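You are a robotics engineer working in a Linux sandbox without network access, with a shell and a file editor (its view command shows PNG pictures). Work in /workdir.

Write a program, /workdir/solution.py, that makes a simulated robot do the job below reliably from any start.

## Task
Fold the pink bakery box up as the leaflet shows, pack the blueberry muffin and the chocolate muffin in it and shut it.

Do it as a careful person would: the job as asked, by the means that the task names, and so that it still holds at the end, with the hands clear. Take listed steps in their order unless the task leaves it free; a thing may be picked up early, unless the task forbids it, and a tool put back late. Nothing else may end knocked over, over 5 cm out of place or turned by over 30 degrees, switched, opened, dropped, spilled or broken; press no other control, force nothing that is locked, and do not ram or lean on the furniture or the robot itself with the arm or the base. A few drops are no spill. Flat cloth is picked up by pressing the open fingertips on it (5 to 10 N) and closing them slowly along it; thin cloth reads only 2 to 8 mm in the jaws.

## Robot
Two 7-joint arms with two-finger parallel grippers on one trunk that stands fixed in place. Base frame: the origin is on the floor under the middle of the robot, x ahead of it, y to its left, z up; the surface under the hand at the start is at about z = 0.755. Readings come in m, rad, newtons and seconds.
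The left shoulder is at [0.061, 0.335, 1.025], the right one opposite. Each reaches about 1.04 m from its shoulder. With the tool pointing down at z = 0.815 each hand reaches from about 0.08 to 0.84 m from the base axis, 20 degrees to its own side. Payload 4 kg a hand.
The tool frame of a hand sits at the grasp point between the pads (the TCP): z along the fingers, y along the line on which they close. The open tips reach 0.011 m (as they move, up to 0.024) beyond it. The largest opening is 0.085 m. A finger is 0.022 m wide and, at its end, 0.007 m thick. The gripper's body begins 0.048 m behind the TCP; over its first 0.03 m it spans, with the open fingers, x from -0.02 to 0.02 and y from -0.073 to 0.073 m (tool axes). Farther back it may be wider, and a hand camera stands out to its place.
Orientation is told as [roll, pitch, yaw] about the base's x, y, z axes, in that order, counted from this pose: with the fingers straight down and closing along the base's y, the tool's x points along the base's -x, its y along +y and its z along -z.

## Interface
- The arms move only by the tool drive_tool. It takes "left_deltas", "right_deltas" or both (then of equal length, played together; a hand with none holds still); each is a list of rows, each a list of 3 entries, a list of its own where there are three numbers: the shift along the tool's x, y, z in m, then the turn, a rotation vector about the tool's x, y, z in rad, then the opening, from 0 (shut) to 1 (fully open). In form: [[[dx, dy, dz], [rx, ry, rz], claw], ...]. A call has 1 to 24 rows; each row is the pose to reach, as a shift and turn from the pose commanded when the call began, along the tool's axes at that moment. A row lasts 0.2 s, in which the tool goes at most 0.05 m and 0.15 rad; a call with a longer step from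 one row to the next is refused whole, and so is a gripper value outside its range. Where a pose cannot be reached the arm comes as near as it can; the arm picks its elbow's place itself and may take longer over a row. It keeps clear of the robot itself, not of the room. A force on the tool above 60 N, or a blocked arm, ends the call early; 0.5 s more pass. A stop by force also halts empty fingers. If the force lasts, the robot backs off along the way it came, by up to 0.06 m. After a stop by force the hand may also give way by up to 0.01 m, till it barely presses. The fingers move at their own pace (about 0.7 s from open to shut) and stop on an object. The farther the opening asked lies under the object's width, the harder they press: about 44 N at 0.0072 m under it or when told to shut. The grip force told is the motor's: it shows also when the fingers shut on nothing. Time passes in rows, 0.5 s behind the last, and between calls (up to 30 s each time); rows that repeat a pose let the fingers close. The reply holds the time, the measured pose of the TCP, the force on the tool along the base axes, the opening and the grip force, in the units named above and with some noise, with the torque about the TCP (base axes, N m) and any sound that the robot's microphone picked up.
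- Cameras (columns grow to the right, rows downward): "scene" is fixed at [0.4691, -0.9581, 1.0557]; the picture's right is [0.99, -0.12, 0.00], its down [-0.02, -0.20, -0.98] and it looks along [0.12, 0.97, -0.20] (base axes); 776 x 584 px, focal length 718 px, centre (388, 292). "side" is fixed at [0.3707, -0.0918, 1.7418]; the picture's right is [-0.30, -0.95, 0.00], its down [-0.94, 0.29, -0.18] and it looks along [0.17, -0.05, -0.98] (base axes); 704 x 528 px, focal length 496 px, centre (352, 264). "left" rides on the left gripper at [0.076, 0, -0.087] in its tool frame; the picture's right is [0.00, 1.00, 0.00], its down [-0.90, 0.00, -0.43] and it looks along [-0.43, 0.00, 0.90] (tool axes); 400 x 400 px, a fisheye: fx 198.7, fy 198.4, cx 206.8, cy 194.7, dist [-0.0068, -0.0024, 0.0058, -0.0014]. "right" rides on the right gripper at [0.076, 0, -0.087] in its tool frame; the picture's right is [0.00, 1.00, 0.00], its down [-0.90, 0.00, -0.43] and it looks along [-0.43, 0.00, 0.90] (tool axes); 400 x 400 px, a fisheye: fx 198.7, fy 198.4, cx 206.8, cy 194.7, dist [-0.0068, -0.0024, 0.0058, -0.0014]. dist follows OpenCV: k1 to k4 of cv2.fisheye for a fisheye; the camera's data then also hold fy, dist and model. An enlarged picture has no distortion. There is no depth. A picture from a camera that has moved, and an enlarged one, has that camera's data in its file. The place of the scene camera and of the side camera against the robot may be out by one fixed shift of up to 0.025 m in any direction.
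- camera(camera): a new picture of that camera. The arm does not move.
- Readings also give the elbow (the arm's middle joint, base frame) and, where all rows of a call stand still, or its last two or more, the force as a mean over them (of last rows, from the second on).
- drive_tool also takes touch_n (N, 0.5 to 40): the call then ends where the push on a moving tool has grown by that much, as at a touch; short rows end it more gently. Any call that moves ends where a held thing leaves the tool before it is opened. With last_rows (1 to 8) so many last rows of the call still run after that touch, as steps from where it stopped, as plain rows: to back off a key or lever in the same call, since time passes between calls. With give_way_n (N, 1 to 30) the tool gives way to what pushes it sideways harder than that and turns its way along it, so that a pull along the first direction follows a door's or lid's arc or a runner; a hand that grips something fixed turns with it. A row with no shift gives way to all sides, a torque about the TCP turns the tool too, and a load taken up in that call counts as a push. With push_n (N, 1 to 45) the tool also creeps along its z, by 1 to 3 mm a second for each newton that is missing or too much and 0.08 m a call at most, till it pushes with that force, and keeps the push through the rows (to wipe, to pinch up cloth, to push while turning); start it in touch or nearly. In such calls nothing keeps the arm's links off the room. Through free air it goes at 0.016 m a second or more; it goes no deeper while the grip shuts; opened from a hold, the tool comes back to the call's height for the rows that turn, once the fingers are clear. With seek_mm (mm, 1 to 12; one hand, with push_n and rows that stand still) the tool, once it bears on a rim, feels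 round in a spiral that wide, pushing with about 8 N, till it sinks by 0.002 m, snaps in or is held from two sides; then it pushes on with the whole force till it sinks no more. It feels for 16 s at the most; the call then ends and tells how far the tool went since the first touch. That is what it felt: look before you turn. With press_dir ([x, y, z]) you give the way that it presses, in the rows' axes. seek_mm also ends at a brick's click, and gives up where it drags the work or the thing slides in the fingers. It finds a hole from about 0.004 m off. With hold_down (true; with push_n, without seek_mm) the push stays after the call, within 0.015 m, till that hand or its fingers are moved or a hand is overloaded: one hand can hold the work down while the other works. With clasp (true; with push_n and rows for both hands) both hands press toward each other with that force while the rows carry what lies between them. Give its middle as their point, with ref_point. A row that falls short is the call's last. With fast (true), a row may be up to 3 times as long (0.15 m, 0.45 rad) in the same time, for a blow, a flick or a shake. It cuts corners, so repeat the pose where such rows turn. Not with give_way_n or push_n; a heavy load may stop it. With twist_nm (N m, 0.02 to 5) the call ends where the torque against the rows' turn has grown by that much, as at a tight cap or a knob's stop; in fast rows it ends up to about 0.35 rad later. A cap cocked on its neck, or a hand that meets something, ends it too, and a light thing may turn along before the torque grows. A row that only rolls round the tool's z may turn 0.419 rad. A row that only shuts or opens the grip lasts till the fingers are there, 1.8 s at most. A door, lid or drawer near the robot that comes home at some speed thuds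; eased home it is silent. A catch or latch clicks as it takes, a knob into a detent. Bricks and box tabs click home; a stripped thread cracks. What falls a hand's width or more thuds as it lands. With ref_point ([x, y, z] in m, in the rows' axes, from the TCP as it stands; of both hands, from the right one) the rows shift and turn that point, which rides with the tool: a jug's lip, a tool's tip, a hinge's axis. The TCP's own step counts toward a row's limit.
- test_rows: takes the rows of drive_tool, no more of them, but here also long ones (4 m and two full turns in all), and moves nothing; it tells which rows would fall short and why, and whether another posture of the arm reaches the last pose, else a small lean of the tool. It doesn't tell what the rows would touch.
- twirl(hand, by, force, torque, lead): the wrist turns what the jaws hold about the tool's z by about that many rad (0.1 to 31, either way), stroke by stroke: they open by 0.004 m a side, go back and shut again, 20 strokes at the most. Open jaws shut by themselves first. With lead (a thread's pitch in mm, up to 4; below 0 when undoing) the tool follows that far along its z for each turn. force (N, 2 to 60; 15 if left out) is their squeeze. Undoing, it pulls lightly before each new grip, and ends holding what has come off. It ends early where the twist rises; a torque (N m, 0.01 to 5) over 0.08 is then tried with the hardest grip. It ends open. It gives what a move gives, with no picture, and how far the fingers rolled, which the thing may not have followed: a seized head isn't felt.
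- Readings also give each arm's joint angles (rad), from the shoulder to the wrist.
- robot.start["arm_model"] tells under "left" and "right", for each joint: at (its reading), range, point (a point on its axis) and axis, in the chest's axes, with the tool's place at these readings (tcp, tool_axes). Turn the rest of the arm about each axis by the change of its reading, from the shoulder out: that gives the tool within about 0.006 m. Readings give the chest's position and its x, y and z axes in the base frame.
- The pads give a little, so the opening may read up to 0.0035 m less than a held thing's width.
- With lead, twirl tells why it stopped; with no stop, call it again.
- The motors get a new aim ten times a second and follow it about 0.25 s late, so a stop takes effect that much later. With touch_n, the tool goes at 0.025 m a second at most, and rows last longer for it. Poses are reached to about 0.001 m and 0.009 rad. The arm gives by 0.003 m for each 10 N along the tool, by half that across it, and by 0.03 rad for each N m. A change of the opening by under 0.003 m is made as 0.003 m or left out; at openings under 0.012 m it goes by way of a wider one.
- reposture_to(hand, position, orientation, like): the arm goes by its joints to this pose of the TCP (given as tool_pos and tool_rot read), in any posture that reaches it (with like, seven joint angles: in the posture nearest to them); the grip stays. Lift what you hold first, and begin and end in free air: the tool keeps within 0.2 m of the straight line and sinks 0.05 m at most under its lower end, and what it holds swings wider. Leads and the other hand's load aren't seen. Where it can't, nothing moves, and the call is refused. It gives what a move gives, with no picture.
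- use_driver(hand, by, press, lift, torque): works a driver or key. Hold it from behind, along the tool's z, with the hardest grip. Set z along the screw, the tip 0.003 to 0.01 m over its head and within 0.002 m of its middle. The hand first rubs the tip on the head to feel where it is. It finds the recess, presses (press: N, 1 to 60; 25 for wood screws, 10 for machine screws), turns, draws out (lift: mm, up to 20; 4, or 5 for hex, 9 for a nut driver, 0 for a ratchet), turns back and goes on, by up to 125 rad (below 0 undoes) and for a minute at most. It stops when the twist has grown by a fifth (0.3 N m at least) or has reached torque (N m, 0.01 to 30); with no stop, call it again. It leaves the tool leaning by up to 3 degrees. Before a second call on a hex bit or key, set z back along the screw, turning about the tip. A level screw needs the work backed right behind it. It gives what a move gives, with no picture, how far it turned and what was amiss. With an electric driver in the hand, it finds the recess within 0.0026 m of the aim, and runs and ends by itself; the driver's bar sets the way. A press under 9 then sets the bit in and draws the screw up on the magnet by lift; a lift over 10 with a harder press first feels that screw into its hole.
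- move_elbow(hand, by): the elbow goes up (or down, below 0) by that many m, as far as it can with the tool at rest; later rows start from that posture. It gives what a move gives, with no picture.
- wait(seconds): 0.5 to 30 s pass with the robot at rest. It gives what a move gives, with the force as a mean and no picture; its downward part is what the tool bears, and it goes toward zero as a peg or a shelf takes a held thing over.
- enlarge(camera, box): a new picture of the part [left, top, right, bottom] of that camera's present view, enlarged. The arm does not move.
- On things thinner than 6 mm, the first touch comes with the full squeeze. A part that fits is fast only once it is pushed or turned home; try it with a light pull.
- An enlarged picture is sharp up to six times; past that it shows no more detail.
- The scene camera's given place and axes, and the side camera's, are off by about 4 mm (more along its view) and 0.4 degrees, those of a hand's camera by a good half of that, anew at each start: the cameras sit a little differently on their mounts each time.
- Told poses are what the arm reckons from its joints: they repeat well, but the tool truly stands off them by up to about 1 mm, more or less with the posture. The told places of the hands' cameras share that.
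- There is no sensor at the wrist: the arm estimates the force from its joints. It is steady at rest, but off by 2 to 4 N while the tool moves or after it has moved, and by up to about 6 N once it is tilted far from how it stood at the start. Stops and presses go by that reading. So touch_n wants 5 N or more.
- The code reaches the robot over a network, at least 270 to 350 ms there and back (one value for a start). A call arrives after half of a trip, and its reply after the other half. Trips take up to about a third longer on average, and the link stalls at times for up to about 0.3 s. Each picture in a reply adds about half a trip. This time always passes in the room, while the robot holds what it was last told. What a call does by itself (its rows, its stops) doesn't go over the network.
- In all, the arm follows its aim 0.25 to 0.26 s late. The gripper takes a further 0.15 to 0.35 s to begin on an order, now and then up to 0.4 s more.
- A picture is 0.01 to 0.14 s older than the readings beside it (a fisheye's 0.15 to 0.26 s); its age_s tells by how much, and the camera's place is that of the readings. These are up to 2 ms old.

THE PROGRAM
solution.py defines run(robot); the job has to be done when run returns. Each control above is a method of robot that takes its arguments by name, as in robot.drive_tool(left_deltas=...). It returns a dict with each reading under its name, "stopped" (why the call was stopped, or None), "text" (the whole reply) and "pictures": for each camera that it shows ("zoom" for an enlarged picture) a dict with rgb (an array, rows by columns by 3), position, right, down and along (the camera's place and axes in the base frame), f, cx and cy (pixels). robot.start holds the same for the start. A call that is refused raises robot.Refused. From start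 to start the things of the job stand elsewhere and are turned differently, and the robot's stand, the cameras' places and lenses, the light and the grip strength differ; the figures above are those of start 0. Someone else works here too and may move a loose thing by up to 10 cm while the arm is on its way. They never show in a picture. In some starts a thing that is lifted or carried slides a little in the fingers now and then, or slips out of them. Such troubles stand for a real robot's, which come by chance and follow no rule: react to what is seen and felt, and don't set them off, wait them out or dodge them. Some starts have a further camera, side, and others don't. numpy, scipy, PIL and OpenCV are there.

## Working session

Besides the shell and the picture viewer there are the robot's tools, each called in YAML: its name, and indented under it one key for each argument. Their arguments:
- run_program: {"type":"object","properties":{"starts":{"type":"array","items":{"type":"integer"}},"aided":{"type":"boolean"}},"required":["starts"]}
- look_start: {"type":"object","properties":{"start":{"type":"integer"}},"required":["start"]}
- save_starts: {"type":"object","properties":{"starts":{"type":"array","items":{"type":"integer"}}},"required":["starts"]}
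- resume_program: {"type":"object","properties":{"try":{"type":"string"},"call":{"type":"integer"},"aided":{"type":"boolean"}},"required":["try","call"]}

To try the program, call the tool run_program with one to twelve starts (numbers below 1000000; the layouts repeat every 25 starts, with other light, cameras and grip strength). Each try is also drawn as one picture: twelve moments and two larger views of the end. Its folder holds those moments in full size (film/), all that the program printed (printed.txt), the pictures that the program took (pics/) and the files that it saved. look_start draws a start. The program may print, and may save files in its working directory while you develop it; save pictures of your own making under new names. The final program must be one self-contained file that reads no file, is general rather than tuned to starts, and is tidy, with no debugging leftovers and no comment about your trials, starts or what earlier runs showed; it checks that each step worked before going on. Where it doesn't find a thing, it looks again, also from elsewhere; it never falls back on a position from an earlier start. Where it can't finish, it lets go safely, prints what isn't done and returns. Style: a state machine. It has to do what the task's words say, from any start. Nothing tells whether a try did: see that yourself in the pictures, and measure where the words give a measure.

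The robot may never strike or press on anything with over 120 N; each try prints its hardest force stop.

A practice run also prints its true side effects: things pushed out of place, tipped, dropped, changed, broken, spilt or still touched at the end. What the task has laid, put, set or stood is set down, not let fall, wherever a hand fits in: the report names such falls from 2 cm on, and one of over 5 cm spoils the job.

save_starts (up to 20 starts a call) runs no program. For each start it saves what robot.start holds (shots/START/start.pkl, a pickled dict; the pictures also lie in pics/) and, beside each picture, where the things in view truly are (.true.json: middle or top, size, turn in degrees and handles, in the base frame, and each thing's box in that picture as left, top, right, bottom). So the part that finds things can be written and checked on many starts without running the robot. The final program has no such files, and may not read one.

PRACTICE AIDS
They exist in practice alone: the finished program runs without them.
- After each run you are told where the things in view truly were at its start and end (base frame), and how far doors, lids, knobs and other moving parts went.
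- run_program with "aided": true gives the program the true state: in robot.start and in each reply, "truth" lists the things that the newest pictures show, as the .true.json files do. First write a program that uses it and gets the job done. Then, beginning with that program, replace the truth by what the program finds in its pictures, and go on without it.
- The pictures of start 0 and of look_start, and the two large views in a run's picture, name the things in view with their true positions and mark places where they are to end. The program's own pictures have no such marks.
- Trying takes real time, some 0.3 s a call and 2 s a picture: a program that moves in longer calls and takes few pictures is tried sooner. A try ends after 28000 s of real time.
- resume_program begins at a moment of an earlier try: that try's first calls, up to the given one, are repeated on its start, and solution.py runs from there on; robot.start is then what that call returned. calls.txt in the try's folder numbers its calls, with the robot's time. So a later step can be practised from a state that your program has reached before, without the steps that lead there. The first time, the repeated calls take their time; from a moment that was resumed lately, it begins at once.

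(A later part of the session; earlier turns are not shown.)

```bash
cd /workdir && ls -la . dev runs | head -100 && cat dev/lib0.py dev/lib1.py
```

```text
.:
total 68
drwxr-xr-x  8 agent agent 4096 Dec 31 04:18 .
drwxr-xr-x 22 root  root  4096 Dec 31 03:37 ..
drwxr-xr-x  2 agent agent 4096 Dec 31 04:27 __pycache__
drwxr-xr-x  2 agent agent 4096 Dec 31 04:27 dev
-rw-r--r--  1 agent agent  936 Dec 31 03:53 geo.py
-rwxr-xr-x  1 agent agent   83 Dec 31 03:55 mk.sh
-rw-r--r--  1 agent agent  357 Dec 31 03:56 mont.py
drwxr-xr-x  2 agent agent 4096 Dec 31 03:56 pics
-rw-r--r--  1 agent agent  726 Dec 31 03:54 rect0.py
drwxr-xr-x 17 agent agent 4096 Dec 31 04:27 runs
drwxr-xr-x 42 agent agent 4096 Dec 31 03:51 shots
-rw-r--r--  1 agent agent  271 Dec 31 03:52 show_true.py
-rw-r--r--  1 agent agent 5590 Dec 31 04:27 solution.py
drwxr-xr-x  3 agent agent 4096 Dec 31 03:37 start0
-rw-r--r--  1 agent agent  601 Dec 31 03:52 summ.py
-rw-r--r--  1 agent agent  621 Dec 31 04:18 t.py

dev:
total 44
drwxr-xr-x 2 agent agent 4096 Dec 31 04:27 .
drwxr-xr-x 8 agent agent 4096 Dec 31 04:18 ..
-rw-r--r-- 1 agent agent 2296 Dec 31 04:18 dry.py
-rw-r--r-- 1 agent agent  547 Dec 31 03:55 e1.py
-rw-r--r-- 1 agent agent 1441 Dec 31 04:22 e2.py
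-rw-r--r-- 1 agent agent  613 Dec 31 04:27 e3.py
-rw-r--r-- 1 agent agent 4213 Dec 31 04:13 lib0.py
-rw-r--r-- 1 agent agent  764 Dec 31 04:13 lib1.py
-rw-r--r-- 1 agent agent 7602 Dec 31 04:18 model.py

runs:
total 68
drwxr-xr-x 17 agent agent 4096 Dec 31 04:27 .
drwxr-xr-x  8 agent agent 4096 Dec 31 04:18 ..
drwxr-xr-x  4 agent agent 4096 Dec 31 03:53 003_start1
drwxr-xr-x  4 agent agent 4096 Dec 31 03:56 004_start1
drwxr-xr-x  4 agent agent 4096 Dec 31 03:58 005_start22
drwxr-xr-x  4 agent agent 4096 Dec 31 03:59 006_start22
drwxr-xr-x  4 agent agent 4096 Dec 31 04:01 007_start22
drwxr-xr-x  4 agent agent 4096 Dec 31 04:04 008_start22
drwxr-xr-x  4 agent agent 4096 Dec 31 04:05 009_start22
drwxr-xr-x  4 agent agent 4096 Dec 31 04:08 010_start15
drwxr-xr-x  4 agent agent 4096 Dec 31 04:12 011_start15
drwxr-xr-x  4 agent agent 4096 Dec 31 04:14 012_start15
drwxr-xr-x  4 agent agent 4096 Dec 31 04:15 013_start15
drwxr-xr-x  4 agent agent 4096 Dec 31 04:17 014_start1
drwxr-xr-x  4 agent agent 4096 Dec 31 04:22 015_start1
drwxr-xr-x  4 agent agent 4096 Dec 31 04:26 016_start1
drwxr-xr-x  4 agent agent 4096 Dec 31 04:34 017_start1
import numpy as np, json, pickle, time, cv2
from scipy.spatial.transform import Rotation as Rot, Slerp
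np.set_printoptions(precision=4,suppress=True,linewidth=200)
R0=np.diag([-1.,1,-1])
def rpy(a): return Rot.from_euler('xyz',a).as_matrix()@R0
def rv(v): return Rot.from_rotvec(v).as_matrix()
def unit(v): v=np.array(v,float); return v/np.linalg.norm(v)
def Rz(a): return rv([0,0,np.radians(a)])
def Rx(a): return rv([np.radians(a),0,0])
def Ry(a): return rv([0,np.radians(a),0])
def frame(z,x):
    z=unit(z);x=np.array(x,float);x=unit(x-z*(x@z));return np.column_stack([x,np.cross(z,x),z])
RD=np.diag([1.,-1,-1])
def split(R,h):
    z=R[:,2];ax=np.cross([0,0,-1.],z);n=np.linalg.norm(ax)
    t=ax/n*np.arctan2(n,-z[2]) if n>1e-9 else np.zeros(3)
    x=(rv(-t)@R)[:,0]
    lo=145 if h=='right' else 215
    return t,(np.degrees(np.arctan2(x[1],x[0]))+lo)%360-lo
def blend(A,B,f,h):
    ta,a=split(A,h);tb,b=split(B,h)
    return rv(ta+f*(tb-ta))@Rz(a+f*(b-a))@RD
def span(A,B,h):
    M=[blend(A,B,f,h) for f in np.linspace(0,1,9)]
    return 8*max(Rot.from_matrix(P.T@Q).magnitude() for P,Q in zip(M,M[1:]))
class Bot:
    strict=True
    def __init__(s,robot):
        s.r=robot; s.last=robot.start; s.cmd={}; s.claw={}; s.T={}
        for h in('left','right'):
            s.cmd[h]=s.meas(h); s.claw[h]=min(1,s.last[h+'_width']/0.085)
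        s.note(robot.start)
    def note(s,r):
        for t in r.get('truth') or []: s.T[t['name'].replace('pink bakery box ','')]=t
    def meas(s,h): return np.array(s.last[h+'_tool_pos']),rpy(s.last[h+'_tool_rot'])
    def force(s,h): return np.array(s.last[h+'_contact_force'])
    def send(s,paths,**kw):
        a={}
        for h,path in paths.items():
            p0,Q=s.cmd[h]
            a[h+'_deltas']=[[(Q.T@(p-p0)).tolist(),Rot.from_matrix(Q.T@R).as_rotvec().tolist(),float(c)] for p,R,c in path]
        r=s.r.drive_tool(**a,**kw); s.last=r; s.note(r)
        for h,path in paths.items():
            s.claw[h]=path[-1][2]
            s.cmd[h]=s.meas(h) if (r['stopped'] or 'push_n' in kw) else path[-1][:2]
        if r['stopped']: print('STOP',r['stopped'])
        ex=[l for l in r['text'].split('\n') if not l.startswith(('left_','right_','chest','time_s')) and 'joints allow' not in l]
        if ex: print('  TXT',ex)
        if 'out of reach' in r['text'] and s.strict: raise RuntimeError('reach')
        return r
    def go(s,step=0.04,turn=0.13,n=1,**k):
        kw={a:k.pop(a) for a in list(k) if a not in('left','right')}
        paths={h:[] for h in k}
        W={h:(w if isinstance(w,list) else [w]) for h,w in k.items()}
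        cur={h:(*s.cmd[h],s.claw[h]) for h in k}
        for i in range(max(len(w) for w in W.values())):
            tg={}
            N=n
            for h in k:
                w=W[h][min(i,len(W[h])-1)]
                tg[h]=(np.array(w[0],float) if w[0] is not None else cur[h][0],w[1] if w[1] is not None else cur[h][1],w[2] if len(w)>2 else cur[h][2])
                N=max(N,int(np.ceil(np.linalg.norm(tg[h][0]-cur[h][0])/step-1e-6)),int(np.ceil(span(cur[h][1],tg[h][1],h)/turn-1e-6)))
            for h in k:
                w=Rot.from_matrix(cur[h][1].T@tg[h][1]).as_rotvec()
                for j in range(1,N+1):
                    f=j/N
                    paths[h].append((cur[h][0]+f*(tg[h][0]-cur[h][0]),blend(cur[h][1],tg[h][1],f,h),cur[h][2]+f*(tg[h][2]-cur[h][2])))
                cur[h]=tg[h]
        L=len(next(iter(paths.values())))
        for i in range(0,L,20):
            r=s.send({h:p[i:i+20] for h,p in paths.items()},**kw)
            if r['stopped']: break
        return r
    def err(s,h,tag=''):
        p,R=s.meas(h);q,Q=s.cmd[h]
        print(tag,h,'t',s.last['time_s'],'err mm',np.round((p-q)*1000,1),'F',s.force(h))
    def zoom(s,cam,P,size):
        c=s.r.start['pictures'][cam] if cam in s.r.start.get('pictures',{}) else s.cams[cam]
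        d=np.array(P)-c['position'];z=d@np.array(c['along'])
        x=c['cx']+c['f']*(d@np.array(c['right']))/z;y=c['cy']+c['f']*(d@np.array(c['down']))/z
        w=size/2*c['f']/z;H,Wd=c['rgb'].shape[:2]
        r=s.r.enlarge(camera=cam,box=[int(max(0,x-w)),int(max(0,y-w*.75)),int(min(Wd,x+w)),int(min(H,y+w*.75))]);s.note(r)
        return r
def tipz(claw): return 0.0104+np.sqrt(0.0575**2-(claw*0.0853/2-0.0057)**2)-0.044
class Box:
    def __init__(s,c,yaw,z=0.755): s.c=np.array([c[0],c[1],z]); s.R=Rz(yaw)
    def p(s,u,v,w=0): return s.c+s.R@np.array([u,v,w])/1000
    def tip(s,uvw,R,claw=0,off=(0,0,0)):
        Q=s.R@R
        return (s.p(*uvw)-Q@(np.array([0,0,tipz(claw)])+np.array(off)/1000),Q,claw)
    def inv(s,P): return s.R.T@(np.array(P)-s.c)*1000
DOWN=[0,0,-1]
def angles(b,tag='',cams=('side',)):
    b.T={}
    for c in cams: b.note(b.r.camera(camera=c))
    ab=lambda n:''.join(w[0] for w in n.split())
    t=b.T.get('pink bakery box')
    print(tag,' '.join(f"{ab(n)}={t['now']:.0f}" for n,t in sorted(b.T.items()) if abs(t.get('now',0))>0.6), t and (t['centre'],t['yaw'],t['tilt']))
```

```bash
cd /workdir && cat dev/model.py dev/dry.py dev/e2.py dev/e3.py
```

```text
"""Offline geometry: blank, gripper, arm."""
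import numpy as np, pickle, cv2
from scipy.spatial.transform import Rotation as Rot
def rv(v): return Rot.from_rotvec(v).as_matrix()
def mir(P): return [(-u,v) for u,v in P][::-1]
def arcpts(c,r,a0,a1,n): return [(c[0]+r*np.cos(a),c[1]+r*np.sin(a)) for a in np.radians(np.linspace(a0,a1,n))]
EAR=[(73.5,45.7),(108.5,45.7),(112.7,50),(112.7,88),(88,103.2),(73.5,104.2)]
WING=[(67.6,107.5),(76,108.7),(85,111.7),(94,116.7),(103,123.7),(112,132.7),(121.5,143.5),(121.5,166.5),(67.6,185.5)]
tk=[(63.5,190)]+arcpts((43.5,226),20,0,90,6)
PANELS={ # name: parent, pivot, axis, outline
'base':(None,None,None,[(-75.8,-43.5),(75.8,-43.5),(75.8,43.5),(-75.8,43.5)]),
'fw':('base',(0,-43.5),(-1,0),[(-73.5,-43.5),(-73.5,-105)]+arcpts((0,-105),10.5,180,0,7)+[(73.5,-105),(73.5,-43.5)]),
'bw':('base',(0,43.5),(1,0),[(-73.5,43.5),(73.5,43.5),(73.5,105.4),(-73.5,105.4)]),
'l':('bw',(0,105.4),(1,0),[(-67.6,105.4),(67.6,105.4),(67.6,190),(-67.6,190)]),
'tf':('l',(0,190),(1,0),tk+mir(tk))}
for s,k in((1,'r'),(-1,'l')):
    m=(lambda P:P) if s>0 else mir
    PANELS[k+'fe']=('fw',(73.5*s,0),(0,-s),m([(u,-v) for u,v in EAR]))
    PANELS[k+'be']=('bw',(73.5*s,0),(0,-s),m(EAR))
    PANELS[k+'lw']=('l',(67.6*s,0),(0,-s),m(WING))
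    PANELS[k+'ow']=('base',(75.8*s,0),(0,-s),m([(75.8,-44.5),(137.7,-44.5),(137.7,44.5),(75.8,44.5)]))
    PANELS[k+'wt']=(k+'ow',(137.7*s,0),(0,-s),m([(137.7,-41.5),(142.6,-41.3),(142.6,41.3),(137.7,41.5)]))
    PANELS[k+'iw']=(k+'wt',(142.6*s,0),(0,-s),m([(142.6,-41.3),(203.2,-38.4),(203.2,38.4),(142.6,41.3)]))
def fold(A):
    T={}
    for n,(par,pv,ax,_) in PANELS.items():
        if par is None: T[n]=(np.eye(3),np.array([0,0,0.8]));continue
        R=rv(np.radians(A.get(n,0))*np.array([*ax,0.]));p=np.array([*pv,0.]);Q,t=T[par]
        T[n]=(Q@R,Q@(p-R@p)+t)
    return T
def pt(A,n,u,v,w=0): Q,t=fold(A)[n];return Q@np.array([u,v,w])+t
_S={}
def samples(n,step=2.5):
    if n not in _S:
        P=np.array(PANELS[n][3],'f4');lo,hi=P.min(0),P.max(0)
        G=[(u,v) for u in np.arange(lo[0],hi[0],step) for v in np.arange(lo[1],hi[1],step) if cv2.pointPolygonTest(P,(float(u),float(v)),False)>0]
        for a,b in zip(P,np.roll(P,-1,0)):
            G+=[a+(b-a)*f for f in np.linspace(0,1,int(np.linalg.norm(b-a)/1.5)+2)]
        _S[n]=np.c_[np.array(G),np.zeros(len(G))]
    return _S[n]
def tipz(w): return 10.4+np.sqrt(57.5**2-(w/2-5.7)**2)-44
def bar(a,b,hx,th):
    a=np.array([0,*a],float);b=np.array([0,*b],float);d=b-a;L=np.linalg.norm(d);d/=L
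    return ((a+b)/2,np.column_stack([[1,0,0],np.cross(d,[1,0,0]),d]),np.array([hx,th,L/2+th*.8]))
def bx(x,y,z): return (np.array([sum(x),sum(y),sum(z)])/2,np.eye(3),np.abs([x[1]-x[0],y[1]-y[0],z[1]-z[0]])/2)
def gripper(width):
    w=width/2;t=tipz(width);G={}
    a=np.arctan2(37,44)-np.arctan2(w-5.7,t-10.4+44)
    dr=(30.6+31.7*np.cos(a-0.117),-84+31.7*np.sin(a-0.117))
    for s,k in((1,'+'),(-1,'-')):
        G['pad'+k]=bx((-11,11),(s*w,s*(w+7)),(t-37.5,t))
        G['fol'+k]=bx((-7.5,7.5),(s*(w+5),s*(w+13.5)),(t-45,t-6))
        G['hull'+k]=bar((s*(w+9.5),t-11),(s*(w+26),t-45),7.5,4)
        G['fol2'+k]=bar((s*(w+7.5),t-44.5),(s*(w+26),t-50),13.5,6.5)
        G['spr'+k]=bar((s*13.2,-78),(s*(w+7.5),t-44.5),18,6)
        G['cpl'+k]=bar((s*dr[0],dr[1]),(s*(w+26),t-50),14,6)
        G['drv'+k]=bar((s*30.6,-84),(s*dr[0],dr[1]),6,8)
        G['palm'+k]=bar((s*30,-80),(s*9,-57),15,11)
    G['palm']=bx((-15,15),(-20,20),(-96,-48))
    for i,an in enumerate((0,30,60)):
        Q=rv([0,0,np.radians(an)])
        G['body%d'%i]=(np.array([0,0,-119]),Q,np.array([37,10,24.]));G['bodyb%d'%i]=(np.array([0,0,-119]),Q,np.array([10,37,24.]))
        G['wr%d'%i]=(np.array([0,0,-245]),Q,np.array([43,12,103.]));G['wrb%d'%i]=(np.array([0,0,-245]),Q,np.array([12,43,103.]))
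    G['vision']=bx((35,80),(-45,45),(-166,-138))
    G['cam']=(np.array([82,0,-99.]),rv([0,-0.445,0]),np.array([13,14,13.]))
    G['stalk']=(np.array([55,0,-111.]),rv([0,-0.445,0]),np.array([20,6,5.]))
    G['box']=bx((-56,-31),(-18,18),(-118,-77))
    return G
def place(G,p,R): return {n:(p+R@c,R@Q,h) for n,(c,Q,h) in G.items()}
def sdf(B,P):
    c,Q,h=B;d=np.abs((P-c)@Q)-h
    return np.linalg.norm(np.maximum(d,0),axis=1)+np.minimum(d.max(1),0)
CORN=np.array([[i,j,k] for i in(-1,1) for j in(-1,1) for k in(-1,1)],float)
EDGES=[(a,b) for a in range(8) for b in range(a) if np.abs(CORN[a]-CORN[b]).sum()==2]
def corners(B): c,Q,h=B;return c+(CORN*h)@Q.T
def edgepts(B,step=5):
    C=corners(B);return np.vstack([C[a]+(C[b]-C[a])*np.linspace(0,1,int(np.linalg.norm(C[a]-C[b])/step)+2)[:,None] for a,b in EDGES])
def hand(tip,R,width=0,off=(0,0,0)):
    return place(gripper(width),np.array(tip,float)-R@(np.array([0,0,tipz(width)])+off),R)
def clear(G,A,lim=6):
    T=fold(A);out={}
    for n in PANELS:
        P=samples(n)@T[n][0].T+T[n][1]
        d,g=min((sdf(B,P).min()-0.8,g) for g,B in G.items())
        if d<lim: out[n]=(round(float(d),1),g)
    d,g=min((corners(B)[:,2].min(),g) for g,B in G.items())
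    if d<lim: out['table']=(round(float(d),1),g)
    return out
def apart(G,H):
    PG=np.vstack([edgepts(B) for B in G.values()]);PH=np.vstack([edgepts(B) for B in H.values()])
    a=min((sdf(B,PH).min(),g) for g,B in G.items());b=min((sdf(B,PG).min(),g) for g,B in H.items())
    return round(float(min(a[0],b[0])),1),a[1],b[1]
def draw(A,hands=(),az=-60,el=25,size=(420,380),scale=1.1,centre=(0,10,70),extra=()):
    a,e=np.radians([az,el]);f=np.array([np.cos(a)*np.cos(e),np.sin(a)*np.cos(e),np.sin(e)])
    r=np.array([-np.sin(a),np.cos(a),0]);u=np.cross(f,r);W,H=size
    im=np.full((H,W,3),245,'u1');zb=np.full((H,W),-1e9);Y,X=np.mgrid[:H,:W]
    def poly(P,col):
        P=P-centre;q=np.c_[W/2+scale*P@r,H/2-scale*P@u];d=P@f
        M=np.zeros((H,W),'u1');cv2.fillPoly(M,[np.round(q*16).astype('i4')],1,shift=4);cv2.polylines(M,[np.round(q*16).astype('i4')],True,2,shift=4)
        co=np.linalg.lstsq(np.c_[q,np.ones(len(q))],d,rcond=1e-3)[0];m=M>0
        D=np.clip(co[0]*X[m]+co[1]*Y[m]+co[2],d.min(),d.max())+(M[m]==2)*.6;k=D>zb[m]
        yy,xx=Y[m][k],X[m][k];zb[yy,xx]=D[k];im[yy,xx]=np.where((M[yy,xx]==2)[:,None],20,col)
    T=fold(A)
    for n in PANELS:
        P=np.c_[np.array(PANELS[n][3]),np.zeros(len(PANELS[n][3]))]@T[n][0].T+T[n][1]
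        nz=T[n][0][:,2]@f;poly(P,np.array([200,170,250] if nz>0 else [150,110,220])*(0.75+.25*abs(nz)))
    for G,col in zip(list(hands)+list(extra),([230,170,110],[110,200,130],[90,160,210],[90,160,210])):
        for B in G.values():
            C=corners(B)
            for ax in range(3):
                for s in(-1,1):
                    nz=s*B[1][:,ax]@f
                    if nz>0: i=np.where(CORN[:,ax]==s)[0][[0,1,3,2]];poly(C[i],np.array(col)*(.6+.4*nz))
    return im
AM=pickle.load(open('/workdir/shots/0/start.pkl','rb'))['arm_model']
def fk(h,q):
    m=AM[h];R=np.eye(3);t=np.zeros(3);ax=[];pp=[]
    for i in range(7):
        a=np.array(m['axis'][i]);p=np.array(m['point'][i]);ax.append(R@a);pp.append(R@p+t)
        Q=rv(a/np.linalg.norm(a)*(q[i]-m['at'][i]));t=t+R@(p-Q@p);R=R@Q
    up=np.array([0,0,1.0248])
    return R@m['tcp']+t+up,R@np.array(m['tool_axes']).T,np.array(ax),np.array(pp)+up
def ik(h,p,R,q,n=60):
    q=np.array(q,float);lim=np.array(AM[h]['range'])
    for i in range(n):
        t,Q,ax,pp=fk(h,q);e=np.r_[p-t,0.3*Rot.from_matrix(R@Q.T).as_rotvec()]
        if np.linalg.norm(e)<2e-4: break
        J=np.vstack([np.cross(ax,t-pp).T,0.3*ax.T]);dq=J.T@np.linalg.solve(J@J.T+1e-4*np.eye(6),e)
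        q=np.clip(q+dq*min(1,0.3/np.abs(dq).max()),lim[:,0],lim[:,1])
    return q,np.linalg.norm(e)
import sys,json,glob,pickle;sys.path.insert(0,'/workdir/dev')
import numpy as np, model as M
from scipy.spatial.transform import Rotation as Rot
R0=np.diag([-1.,1,-1])
def truth(s):
    T={}
    for f in sorted(glob.glob(f'/workdir/shots/{s}/pics/*.true.json')):
        for t in json.load(open(f))['things']: T[t['name']]=t
    return list(T.values())
class Dry:
    class Refused(Exception): pass
    def __init__(s,n):
        s.start=pickle.load(open(f'/workdir/shots/{n}/start.pkl','rb'));s.start['truth']=truth(n)
        s.q={h:np.array(s.start[h+'_joint angles']) for h in('left','right')}
        s.P={h:(np.array(s.start[h+'_tool_pos']),Rot.from_euler('xyz',s.start[h+'_tool_rot']).as_matrix()@R0) for h in s.q}
        s.w={h:1. for h in s.q};s.t=0;s.n=0
    def reply(s):
        r=dict(s.start);r['text']='';r['time_s']=round(s.t,1)
        for h in s.q:
            r[h+'_tool_pos']=s.P[h][0].tolist();r[h+'_tool_rot']=Rot.from_matrix(s.P[h][1]@R0).as_euler('xyz').tolist();r[h+'_width']=s.w[h]*.085;r[h+'_joint angles']=s.q[h].tolist()
        return r
    def drive_tool(s,left_deltas=None,right_deltas=None,**k):
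        D={h:d for h,d in(('left',left_deltas),('right',right_deltas)) if d};P0=dict(s.P);s.n+=1;bad={};gap=(99,)
        N=len(next(iter(D.values())))
        for i in range(N):
            for h,d in D.items():
                p,R=P0[h];a,b,c=d[i];s.P[h]=(p+R@a,R@M.rv(b));s.w[h]=c
                s.q[h],e=M.ik(h,*s.P[h],s.q[h])
                if e>1e-3: bad[h]=(i,round(e,3),np.round(s.q[h],2))
            if i%3==0 or i==N-1:
                if np.linalg.norm(s.P['left'][0]-s.P['right'][0])<0.3:
                    gap=min(gap,M.apart(*[M.place(M.gripper(s.w[h]*85),s.P[h][0]*1000,s.P[h][1]) for h in s.q]))
        if bad: print('DRY call',s.n,'reach',bad)
        if gap[0]<28: print('DRY call',s.n,'gap',gap)
        s.t+=0.2*N+0.8
        return s.reply()
    def __getattr__(s,n): return lambda **k:s.reply()
if __name__=='__main__':
    import runpy,io,contextlib
    for n in sys.argv[1:]:
        f=io.StringIO();d=Dry(int(n))
        with contextlib.redirect_stdout(f): runpy.run_path('/workdir/solution.py')['run'](d)
        print('start',n,'calls',d.n,'t',round(d.t));print('\n'.join(l for l in f.getvalue().split('\n') if l.startswith('DRY')))
def run(robot):
    import os
    print(os.getcwd(),os.path.exists('/workdir/dev/model.py'))
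    b=Bot(robot)
    t=b.T['pink bakery box'];B=Box(t['centre'],t['yaw'])
    RL=Rx(-15)@Ry(-25)@frame(DOWN,[0,1,0])
    RR=Rx(25)@Ry(-5)@frame(DOWN,[0,1,0])
    RR=Rx(25)@frame(DOWN,[0,-1,0])
    RR=Rx(25)@Ry(-5)@frame(DOWN,[0,1,0])
    b.go(left=B.tip((-30,30,100),RL),right=B.tip((70,-125,100),RR))
    b.go(left=B.tip((-30,30,12),RL))
    b.go(left=B.tip((-30,30,2),RL),n=3);b.err('left')
    b.go(left=B.tip((-30,5,2),RL),n=8);b.err('left')
    b.go(left=B.tip((-30,5,-6),RL),n=3);angles(b,'drag')
    t=b.T['pink bakery box'];B=Box(t['centre'],t['yaw'])
    def on(a):
        if a<65: return B.tip((45,-43.5-61.5*np.cos(np.radians(a)),61.5*np.sin(np.radians(a))),RR,off=(11,0,-14))
        return B.tip((45,-43.5-47.5*np.cos(np.radians(a)),47.5*np.sin(np.radians(a))),RR,off=(11,0,0))
    b.go(right=[B.tip((45,-135,45),RR),B.tip((45,-135,-12),RR)])
    b.go(right=on(-5))
    prev=-5
    for top,low,hold in ((30,-5,0),(50,0,0),(70,15,0),(70,15,15),(90,30,0),(110,45,0),(130,60,0),(150,70,0)):
        b.go(right=[on(a) for a in np.linspace(prev,top,10)]);b.err('right',top)
        if hold: robot.wait(seconds=hold)
        angles(b,top)
        if top in(70,130): b.zoom('scene',B.p(0,-40,50),0.35)
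        prev=low
        b.go(right=[on(a) for a in np.linspace(top,prev,8)]);angles(b,'back')
    robot.wait(seconds=15);angles(b,'wait')
def run(robot):
    b=Bot(robot)
    angles(b,'start')
    t=b.T['pink bakery box'];B=Box(t['centre'],t['yaw'])
    RR=Rx(25)@Ry(-5)@frame(DOWN,[0,1,0])
    def on(a):
        return B.tip((45,-43.5-47.5*np.cos(np.radians(a)),47.5*np.sin(np.radians(a))),RR,off=(11,0,0))
    top=130;prev=60
    for hold in (0,5,10,20,40,60):
        b.go(right=[on(a) for a in np.linspace(prev,top,7)])
        t0=time.time()
        while hold>0: robot.wait(seconds=min(hold,30));hold-=30
        print('real',time.time()-t0)
        b.err('right');
        b.go(right=[on(a) for a in np.linspace(top,prev,7)]);angles(b,'back')
```

View /workdir/start0/pics/000_side.png

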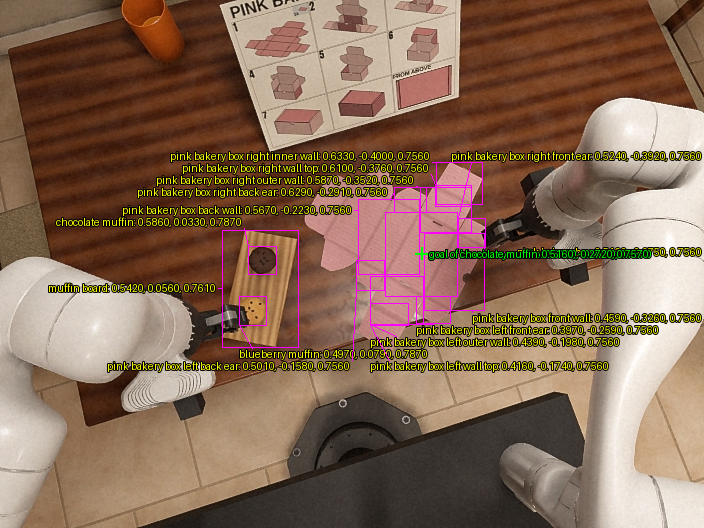

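View /workdir/start0/pics/000_scene.png

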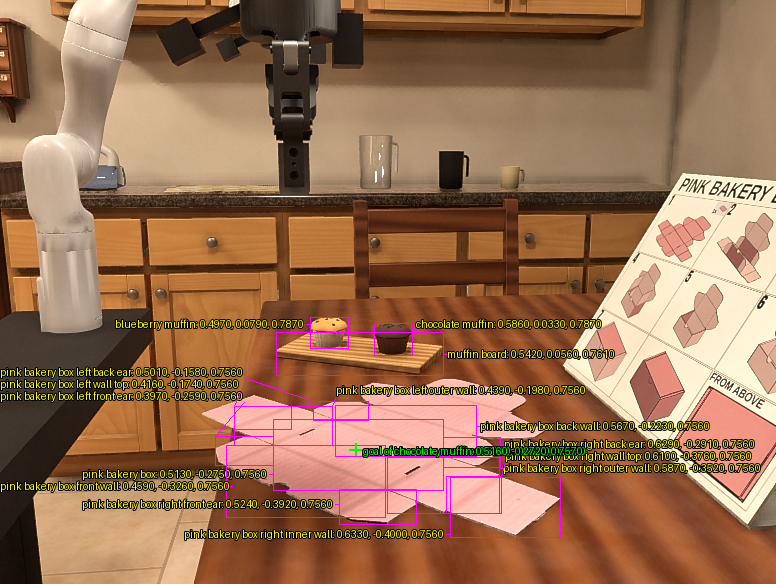

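```bash
cd /workdir && cat summ.py && python summ.py | head -30; ls pics runs/016_start1 runs/016_start1/pics; cat shots/1/pics/000_side.true.json | head -c 5000
```

```text
import json,sys,glob,pickle
import numpy as np
for s in range(40):
    T={}
    for f in sorted(glob.glob(f'shots/{s}/pics/*.true.json')):
        for t in json.load(open(f))['things']:
            t.pop('box',None);T[t['name']]=t
    d=pickle.load(open(f'shots/{s}/start.pkl','rb'))
    b=T.get('pink bakery box'); m=T.get('muffin board')
    print(s,'box',b['centre'],b['size'],b['yaw'],'board',m and (m['centre'][:2],m['yaw']),[ (n[:4],T[n]['centre'][:2],T[n]['size']) for n in T if 'muffin' in n and 'board' not in n], list(d['pictures']), [n for n in T if 'muffin' not in n and 'pink' not in n])
0 box [0.513, -0.275, 0.756] [0.151, 0.087, 0.002] -46.0 board ([0.542, 0.056], -117.0) [('blue', [0.497, 0.079], [0.054, 0.054, 0.04]), ('choc', [0.586, 0.033], [0.054, 0.054, 0.04])] ['scene', 'right', 'left', 'side'] []
1 box [0.437, -0.045, 0.756] [0.151, 0.087, 0.002] -103.0 board ([0.559, 0.207], 73.0) [('blue', [0.607, 0.192], [0.054, 0.054, 0.04]), ('choc', [0.511, 0.221], [0.054, 0.054, 0.04])] ['scene', 'right', 'left', 'side'] []
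2 box [0.542, -0.097, 0.756] [0.151, 0.087, 0.002] -108.0 board None [('blue', [0.65, 0.065], [0.054, 0.054, 0.04]), ('choc', [0.651, 0.165], [0.054, 0.054, 0.04])] ['scene', 'right', 'left', 'side'] []
3 box [0.556, -0.213, 0.756] [0.151, 0.087, 0.002] -96.0 board ([0.584, 0.131], -125.0) [('blue', [0.543, 0.16], [0.054, 0.054, 0.04]), ('choc', [0.625, 0.102], [0.054, 0.054, 0.04])] ['scene', 'right', 'left', 'side'] []
4 box [0.472, -0.221, 0.756] [0.151, 0.087, 0.002] -149.0 board ([0.52, 0.104], -99.0) [('blue', [0.47, 0.112], [0.054, 0.054, 0.04]), ('choc', [0.569, 0.097], [0.054, 0.054, 0.04])] ['scene', 'right', 'left', 'side'] []
5 box [0.549, -0.154, 0.756] [0.151, 0.087, 0.002] -65.0 board ([0.61, 0.191], -21.0) [('blue', [0.592, 0.144], [0.054, 0.054, 0.04]), ('choc', [0.627, 0.238], [0.054, 0.054, 0.04])] ['scene', 'right', 'left', 'side'] []
6 box [0.509, -0.11, 0.756] [0.151, 0.087, 0.002] -111.0 board ([0.637, 0.196], 78.0) [('blue', [0.686, 0.186], [0.054, 0.054, 0.04]), ('choc', [0.588, 0.206], [0.054, 0.054, 0.04])] ['scene', 'right', 'left', 'side'] []
7 box [0.645, -0.171, 0.756] [0.151, 0.087, 0.002] -67.0 board ([0.692, 0.124], -77.0) [('blue', [0.643, 0.113], [0.054, 0.054, 0.04]), ('choc', [0.74, 0.135], [0.054, 0.054, 0.04])] ['scene', 'right', 'left', 'side'] []
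8 box [0.499, -0.185, 0.756] [0.151, 0.087, 0.002] -68.0 board ([0.599, 0.194], -137.0) [('blue', [0.564, 0.231], [0.054, 0.054, 0.04]), ('choc', [0.633, 0.158], [0.054, 0.054, 0.04])] ['scene', 'right', 'left', 'side'] []
9 box [0.545, -0.127, 0.756] [0.151, 0.087, 0.002] -34.0 board ([0.587, 0.167], 113.0) [('blue', [0.633, 0.186], [0.054, 0.054, 0.04]), ('choc', [0.541, 0.147], [0.054, 0.054, 0.04])] ['scene', 'right', 'left', 'side'] []
10 box [0.46, -0.143, 0.756] [0.151, 0.087, 0.002] -51.0 board ([0.517, 0.183], -64.0) [('blue', [0.472, 0.162], [0.054, 0.054, 0.04]), ('choc', [0.563, 0.205], [0.054, 0.054, 0.04])] ['scene', 'right', 'left', 'side'] []
11 box [0.492, -0.184, 0.756] [0.151, 0.087, 0.002] -79.0 board ([0.521, 0.182], -99.0) [('blue', [0.472, 0.189], [0.054, 0.054, 0.04]), ('choc', [0.57, 0.174], [0.054, 0.054, 0.04])] ['scene', 'right', 'left', 'side'] []
12 box [0.498, -0.123, 0.756] [0.151, 0.087, 0.002] -74.0 board ([0.521, 0.186], 47.0) [('blue', [0.558, 0.152], [0.054, 0.054, 0.04]), ('choc', [0.485, 0.22], [0.054, 0.054, 0.04])] ['scene', 'right', 'left', 'side'] []
13 box [0.45, -0.239, 0.756] [0.151, 0.087, 0.002] -110.0 board ([0.533, 0.043], -75.0) [('blue', [0.485, 0.03], [0.054, 0.054, 0.04]), ('choc', [0.581, 0.055], [0.054, 0.054, 0.04])] ['scene', 'right', 'left', 'side'] []
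14 box [0.462, -0.096, 0.756] [0.151, 0.087, 0.002] -115.0 board None [('blue', [0.572, 0.134], [0.054, 0.054, 0.04]), ('choc', [0.579, 0.234], [0.054, 0.054, 0.04])] ['scene', 'right', 'left', 'side'] []
15 box [0.523, -0.042, 0.756] [0.151, 0.087, 0.002] -109.0 board ([0.617, 0.242], -118.0) [('blue', [0.573, 0.266], [0.054, 0.054, 0.04]), ('choc', [0.661, 0.219], [0.054, 0.054, 0.04])] ['scene', 'right', 'left', 'side'] []
16 box [0.501, -0.112, 0.756] [0.151, 0.087, 0.002] -78.0 board ([0.499, 0.197], 142.0) [('blue', [0.53, 0.237], [0.054, 0.054, 0.04]), ('choc', [0.468, 0.158], [0.054, 0.054, 0.04])] ['scene', 'right', 'left', 'side'] []
17 box [0.471, -0.234, 0.756] [0.151, 0.087, 0.002] -110.0 board ([0.572, 0.131], 5.0) [('blue', [0.577, 0.081], [0.054, 0.054, 0.04]), ('choc', [0.568, 0.181], [0.054, 0.054, 0.04])] ['scene', 'right', 'left', 'side'] []
18 box [0.45, -0.042, 0.756] [0.151, 0.087, 0.002] -90.0 board ([0.502, 0.218], 113.0) [('blue', [0.548, 0.237], [0.054, 0.054, 0.04]), ('choc', [0.456, 0.199], [0.054, 0.054, 0.04])] ['scene', 'right', 'left', 'side'] []
19 box [0.474, -0.151, 0.756] [0.151, 0.087, 0.002] -80.0 board ([0.579, 0.128], -96.0) [('blue', [0.53, 0.133], [0.054, 0.054, 0.04]), ('choc', [0.629, 0.122], [0.054, 0.054, 0.04])] ['scene', 'right', 'left', 'side'] []
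20 box [0.471, -0.134, 0.756] [0.151, 0.087, 0.002] -104.0 board ([0.536, 0.158], -95.0) [('blue', [0.486, 0.162], [0.054, 0.054, 0.04]), ('choc', [0.586, 0.154], [0.054, 0.054, 0.04])] ['scene', 'right', 'left', 'side'] []
21 box [0.486, -0.151, 0.756] [0.151, 0.087, 0.002] -85.0 board ([0.585, 0.137], 132.0) [('blue', [0.622, 0.17], [0.054, 0.054, 0.04]), ('choc', [0.548, 0.103], [0.054, 0.054, 0.04])] ['scene', 'right', 'left', 'side'] []
22 box [0.506, -0.135, 0.756] [0.151, 0.087, 0.002] -91.0 board ([0.528, 0.157], -96.0) [('blue', [0.478, 0.162], [0.054, 0.054, 0.04]), ('choc', [0.577, 0.152], [0.054, 0.054, 0.04])] ['scene', 'right', 'left', 'side'] []
23 box [0.493, -0.063, 0.756] [0.151, 0.087, 0.002] -52.0 board ([0.546, 0.244], -107.0) [('blue', [0.498, 0.259], [0.054, 0.054, 0.04]), ('choc', [0.594, 0.23], [0.054, 0.054, 0.04])] ['scene', 'right', 'left', 'side'] []
24 box [0.485, -0.242, 0.756] [0.151, 0.087, 0.002] -60.0 board ([0.533, 0.09], -96.0) [('blue', [0.483, 0.095], [0.054, 0.054, 0.04]), ('choc', [0.583, 0.085], [0.054, 0.054, 0.04])] ['scene', 'right', 'left', 'side'] []
25 box [0.513, -0.275, 0.756] [0.151, 0.087, 0.002] -46.0 board ([0.542, 0.056], -117.0) [('blue', [0.497, 0.079], [0.054, 0.054, 0.04]), ('choc', [0.586, 0.033], [0.054, 0.054, 0.04])] ['scene', 'right', 'left', 'side'] []
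26 box [0.437, -0.045, 0.756] [0.151, 0.087, 0.002] -103.0 board ([0.559, 0.207], 73.0) [('blue', [0.607, 0.192], [0.054, 0.054, 0.04]), ('choc', [0.511, 0.221], [0.054, 0.054, 0.04])] ['scene', 'right', 'left', 'side'] []
27 box [0.542, -0.097, 0.756] [0.151, 0.087, 0.002] -108.0 board None [('blue', [0.65, 0.066], [0.054, 0.054, 0.04]), ('choc', [0.651, 0.165], [0.054, 0.054, 0.04])] ['scene', 'right', 'left', 'side'] []
28 box [0.557, -0.212, 0.756] [0.151, 0.087, 0.002] -96.0 board None [('blue', [0.543, 0.16], [0.054, 0.054, 0.04]), ('choc', [0.625, 0.103], [0.054, 0.054, 0.04])] ['scene', 'right', 'left', 'side'] []
29 box [0.472, -0.221, 0.756] [0.151, 0.087, 0.002] -149.0 board ([0.52, 0.104], -99.0) [('blue', [0.47, 0.112], [0.054, 0.054, 0.04]), ('choc', [0.569, 0.097], [0.054, 0.054, 0.04])] ['scene', 'right', 'left', 'side'] []
pics:
blank.png
leaf.png
m.png
m2.png
m_scene0.png
m_scene1.png
m_scene2.png
m_side0.png
m_side1.png
m_side2.png
r.png

runs/016_start1:
calls.txt
film
film.png
pics
printed.txt
solution.py

runs/016_start1/pics:
000_left.json
000_left.png
000_right.json
000_right.png
000_scene.json
000_scene.png
000_side.json
000_side.png
009_side.json
009_side.png
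014_side.json
014_side.png
016_side.json
016_side.png
019_side.json
019_side.png
021_side.json
021_side.png
024_side.json
024_side.png
025_zoom.json
025_zoom.png
027_side.json
027_side.png
032_side.json
032_side.png
033_zoom.json
033_zoom.png
035_side.json
035_side.png
038_side.json
038_side.png
040_side.json
040_side.png
043_side.json
043_side.png
045_side.json
045_side.png
048_side.json
048_side.png
049_zoom.json
049_zoom.png
051_side.json
051_side.png
054_side.json
054_side.png
056_side.json
056_side.png
059_side.json
059_side.png
{"time_s": 0.0, "things": [{"name": "pink bakery box", "centre": [0.437, -0.045, 0.756], "size": [0.151, 0.087, 0.002], "yaw": -103.0, "tilt": 0, "foot_top_z": [0.755, 0.757], "box": [363, 281, 445, 336]}, {"name": "blueberry muffin", "centre": [0.607, 0.192, 0.787], "size": [0.054, 0.054, 0.04], "yaw": -107.0, "tilt": 0, "foot_top_z": [0.767, 0.806], "box": [261, 217, 289, 244]}, {"name": "pink bakery box inside", "top": [0.441, -0.046, 0.757], "size": [0.112, 0.061], "yaw": -103.0}, {"name": "chocolate muffin", "centre": [0.511, 0.221, 0.787], "size": [0.054, 0.054, 0.04], "yaw": -67.0, "tilt": 0, "foot_top_z": [0.767, 0.806], "box": [249, 266, 278, 294]}, {"name": "pink bakery box right outer wall", "centre": [0.414, -0.15, 0.756], "moves": "turns", "axis": [-0.98, 0.22, 0.0], "pivot": [0.42, -0.119, 0.756], "now": -0.0, "shut_open": [90.0, 0.0], "box": [441, 291, 476, 340]}, {"name": "pink bakery box right wall top", "centre": [0.406, -0.182, 0.756], "moves": "turns", "axis": [-0.98, 0.22, 0.0], "pivot": [0.407, -0.18, 0.756], "now": -0.0, "shut_open": [90.0, 0.0], "box": [473, 297, 478, 339]}, {"name": "pink bakery box right inner wall", "centre": [0.399, -0.214, 0.756], "handles": [[0.394, -0.236, 0.756]], "moves": "turns", "axis": [-0.98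, 0.22, 0.0], "pivot": [0.406, -0.185, 0.756], "now": -0.0, "shut_open": [90.0, 0.0], "box": [475, 297, 509, 341]}, {"name": "pink bakery box right back ear", "centre": [0.488, -0.151, 0.756], "handles": [[0.481, -0.163, 0.756]], "moves": "turns", "axis": [-0.98, 0.22, 0.0], "pivot": [0.494, -0.134, 0.756], "now": 0.0, "shut_open": [90.0, 0.0], "box": [444, 261, 465, 292]}, {"name": "pink bakery box right front ear", "centre": [0.346, -0.119, 0.756], "handles": [[0.347, -0.132, 0.756]], "moves": "turns", "axis": [-0.98, 0.22, 0.0], "pivot": [0.348, -0.1, 0.756], "now": -0.0, "shut_open": [90.0, 0.0], "box": [436, 336, 459, 367]}, {"name": "pink bakery box right lid wing", "centre": [0.561, -0.166, 0.756], "handles": [[0.563, -0.191, 0.756]], "moves": "turns", "axis": [-0.98, 0.22, 0.0], "pivot": [0.566, -0.144, 0.756], "now": 0.0, "shut_open": [90.0, 0.0], "box": [444, 222, 473, 259]}, {"name": "pink bakery box back wall", "centre": [0.51, -0.062, 0.756], "moves": "turns", "axis": [-0.22, -0.98, 0.0], "pivot": [0.48, -0.055, 0.756], "now": -0.0, "shut_open": [90.0, 0.0], "box": [370, 251, 447, 291]}, {"name": "pink bakery box front wall", "centre": [0.365, -0.029, 0.756], "moves": "turns", "axis": [0.22, 0.98, 0.0], "pivot": [0.395, -0.036, 0.756], "now": 0.0, "shut_open": [90.0, 0.0], "box": [360, 325, 440, 368]}, {"name": "pink bakery box lid", "centre": [0.582, -0.078, 0.756], "moves": "turns", "axis": [-0.22, -0.98, 0.0], "pivot": [0.54, -0.069, 0.756], "now": -0.0, "shut_open": [90.0, 0.0], "box": [376, 211, 448, 260]}, {"name": "muffin board", "centre": [0.559, 0.207, 0.761], "size": [0.11, 0.22, 0.012], "yaw": 73.0, "tilt": 0, "foot_top_z": [0.755, 0.767], "box": [231, 201, 310, 318]}, {"name": "pink bakery box left back ear", "centre": [0.528, 0.028, 0.756], "handles":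 [[0.528, 0.041, 0.756]], "moves": "turns", "axis": [0.98, -0.22, 0.0], "pivot": [0.527, 0.009, 0.756], "now": 0.0, "shut_open": [90.0, 0.0], "box": [351, 252, 373, 280]}, {"name": "pink bakery box left inner wall", "centre": [0.476, 0.123, 0.756], "handles": [[0.481, 0.146, 0.756]], "moves": "turns", "axis": [0.98, -0.22, 0.0], "pivot": [0.469, 0.094, 0.756], "now": -0.0, "shut_open": [90.0, 0.0], "box": [299, 276, 335, 319]}]}Exception ignored on flushing sys.stdout:
BrokenPipeError: [Errno 32] Broken pipe
```

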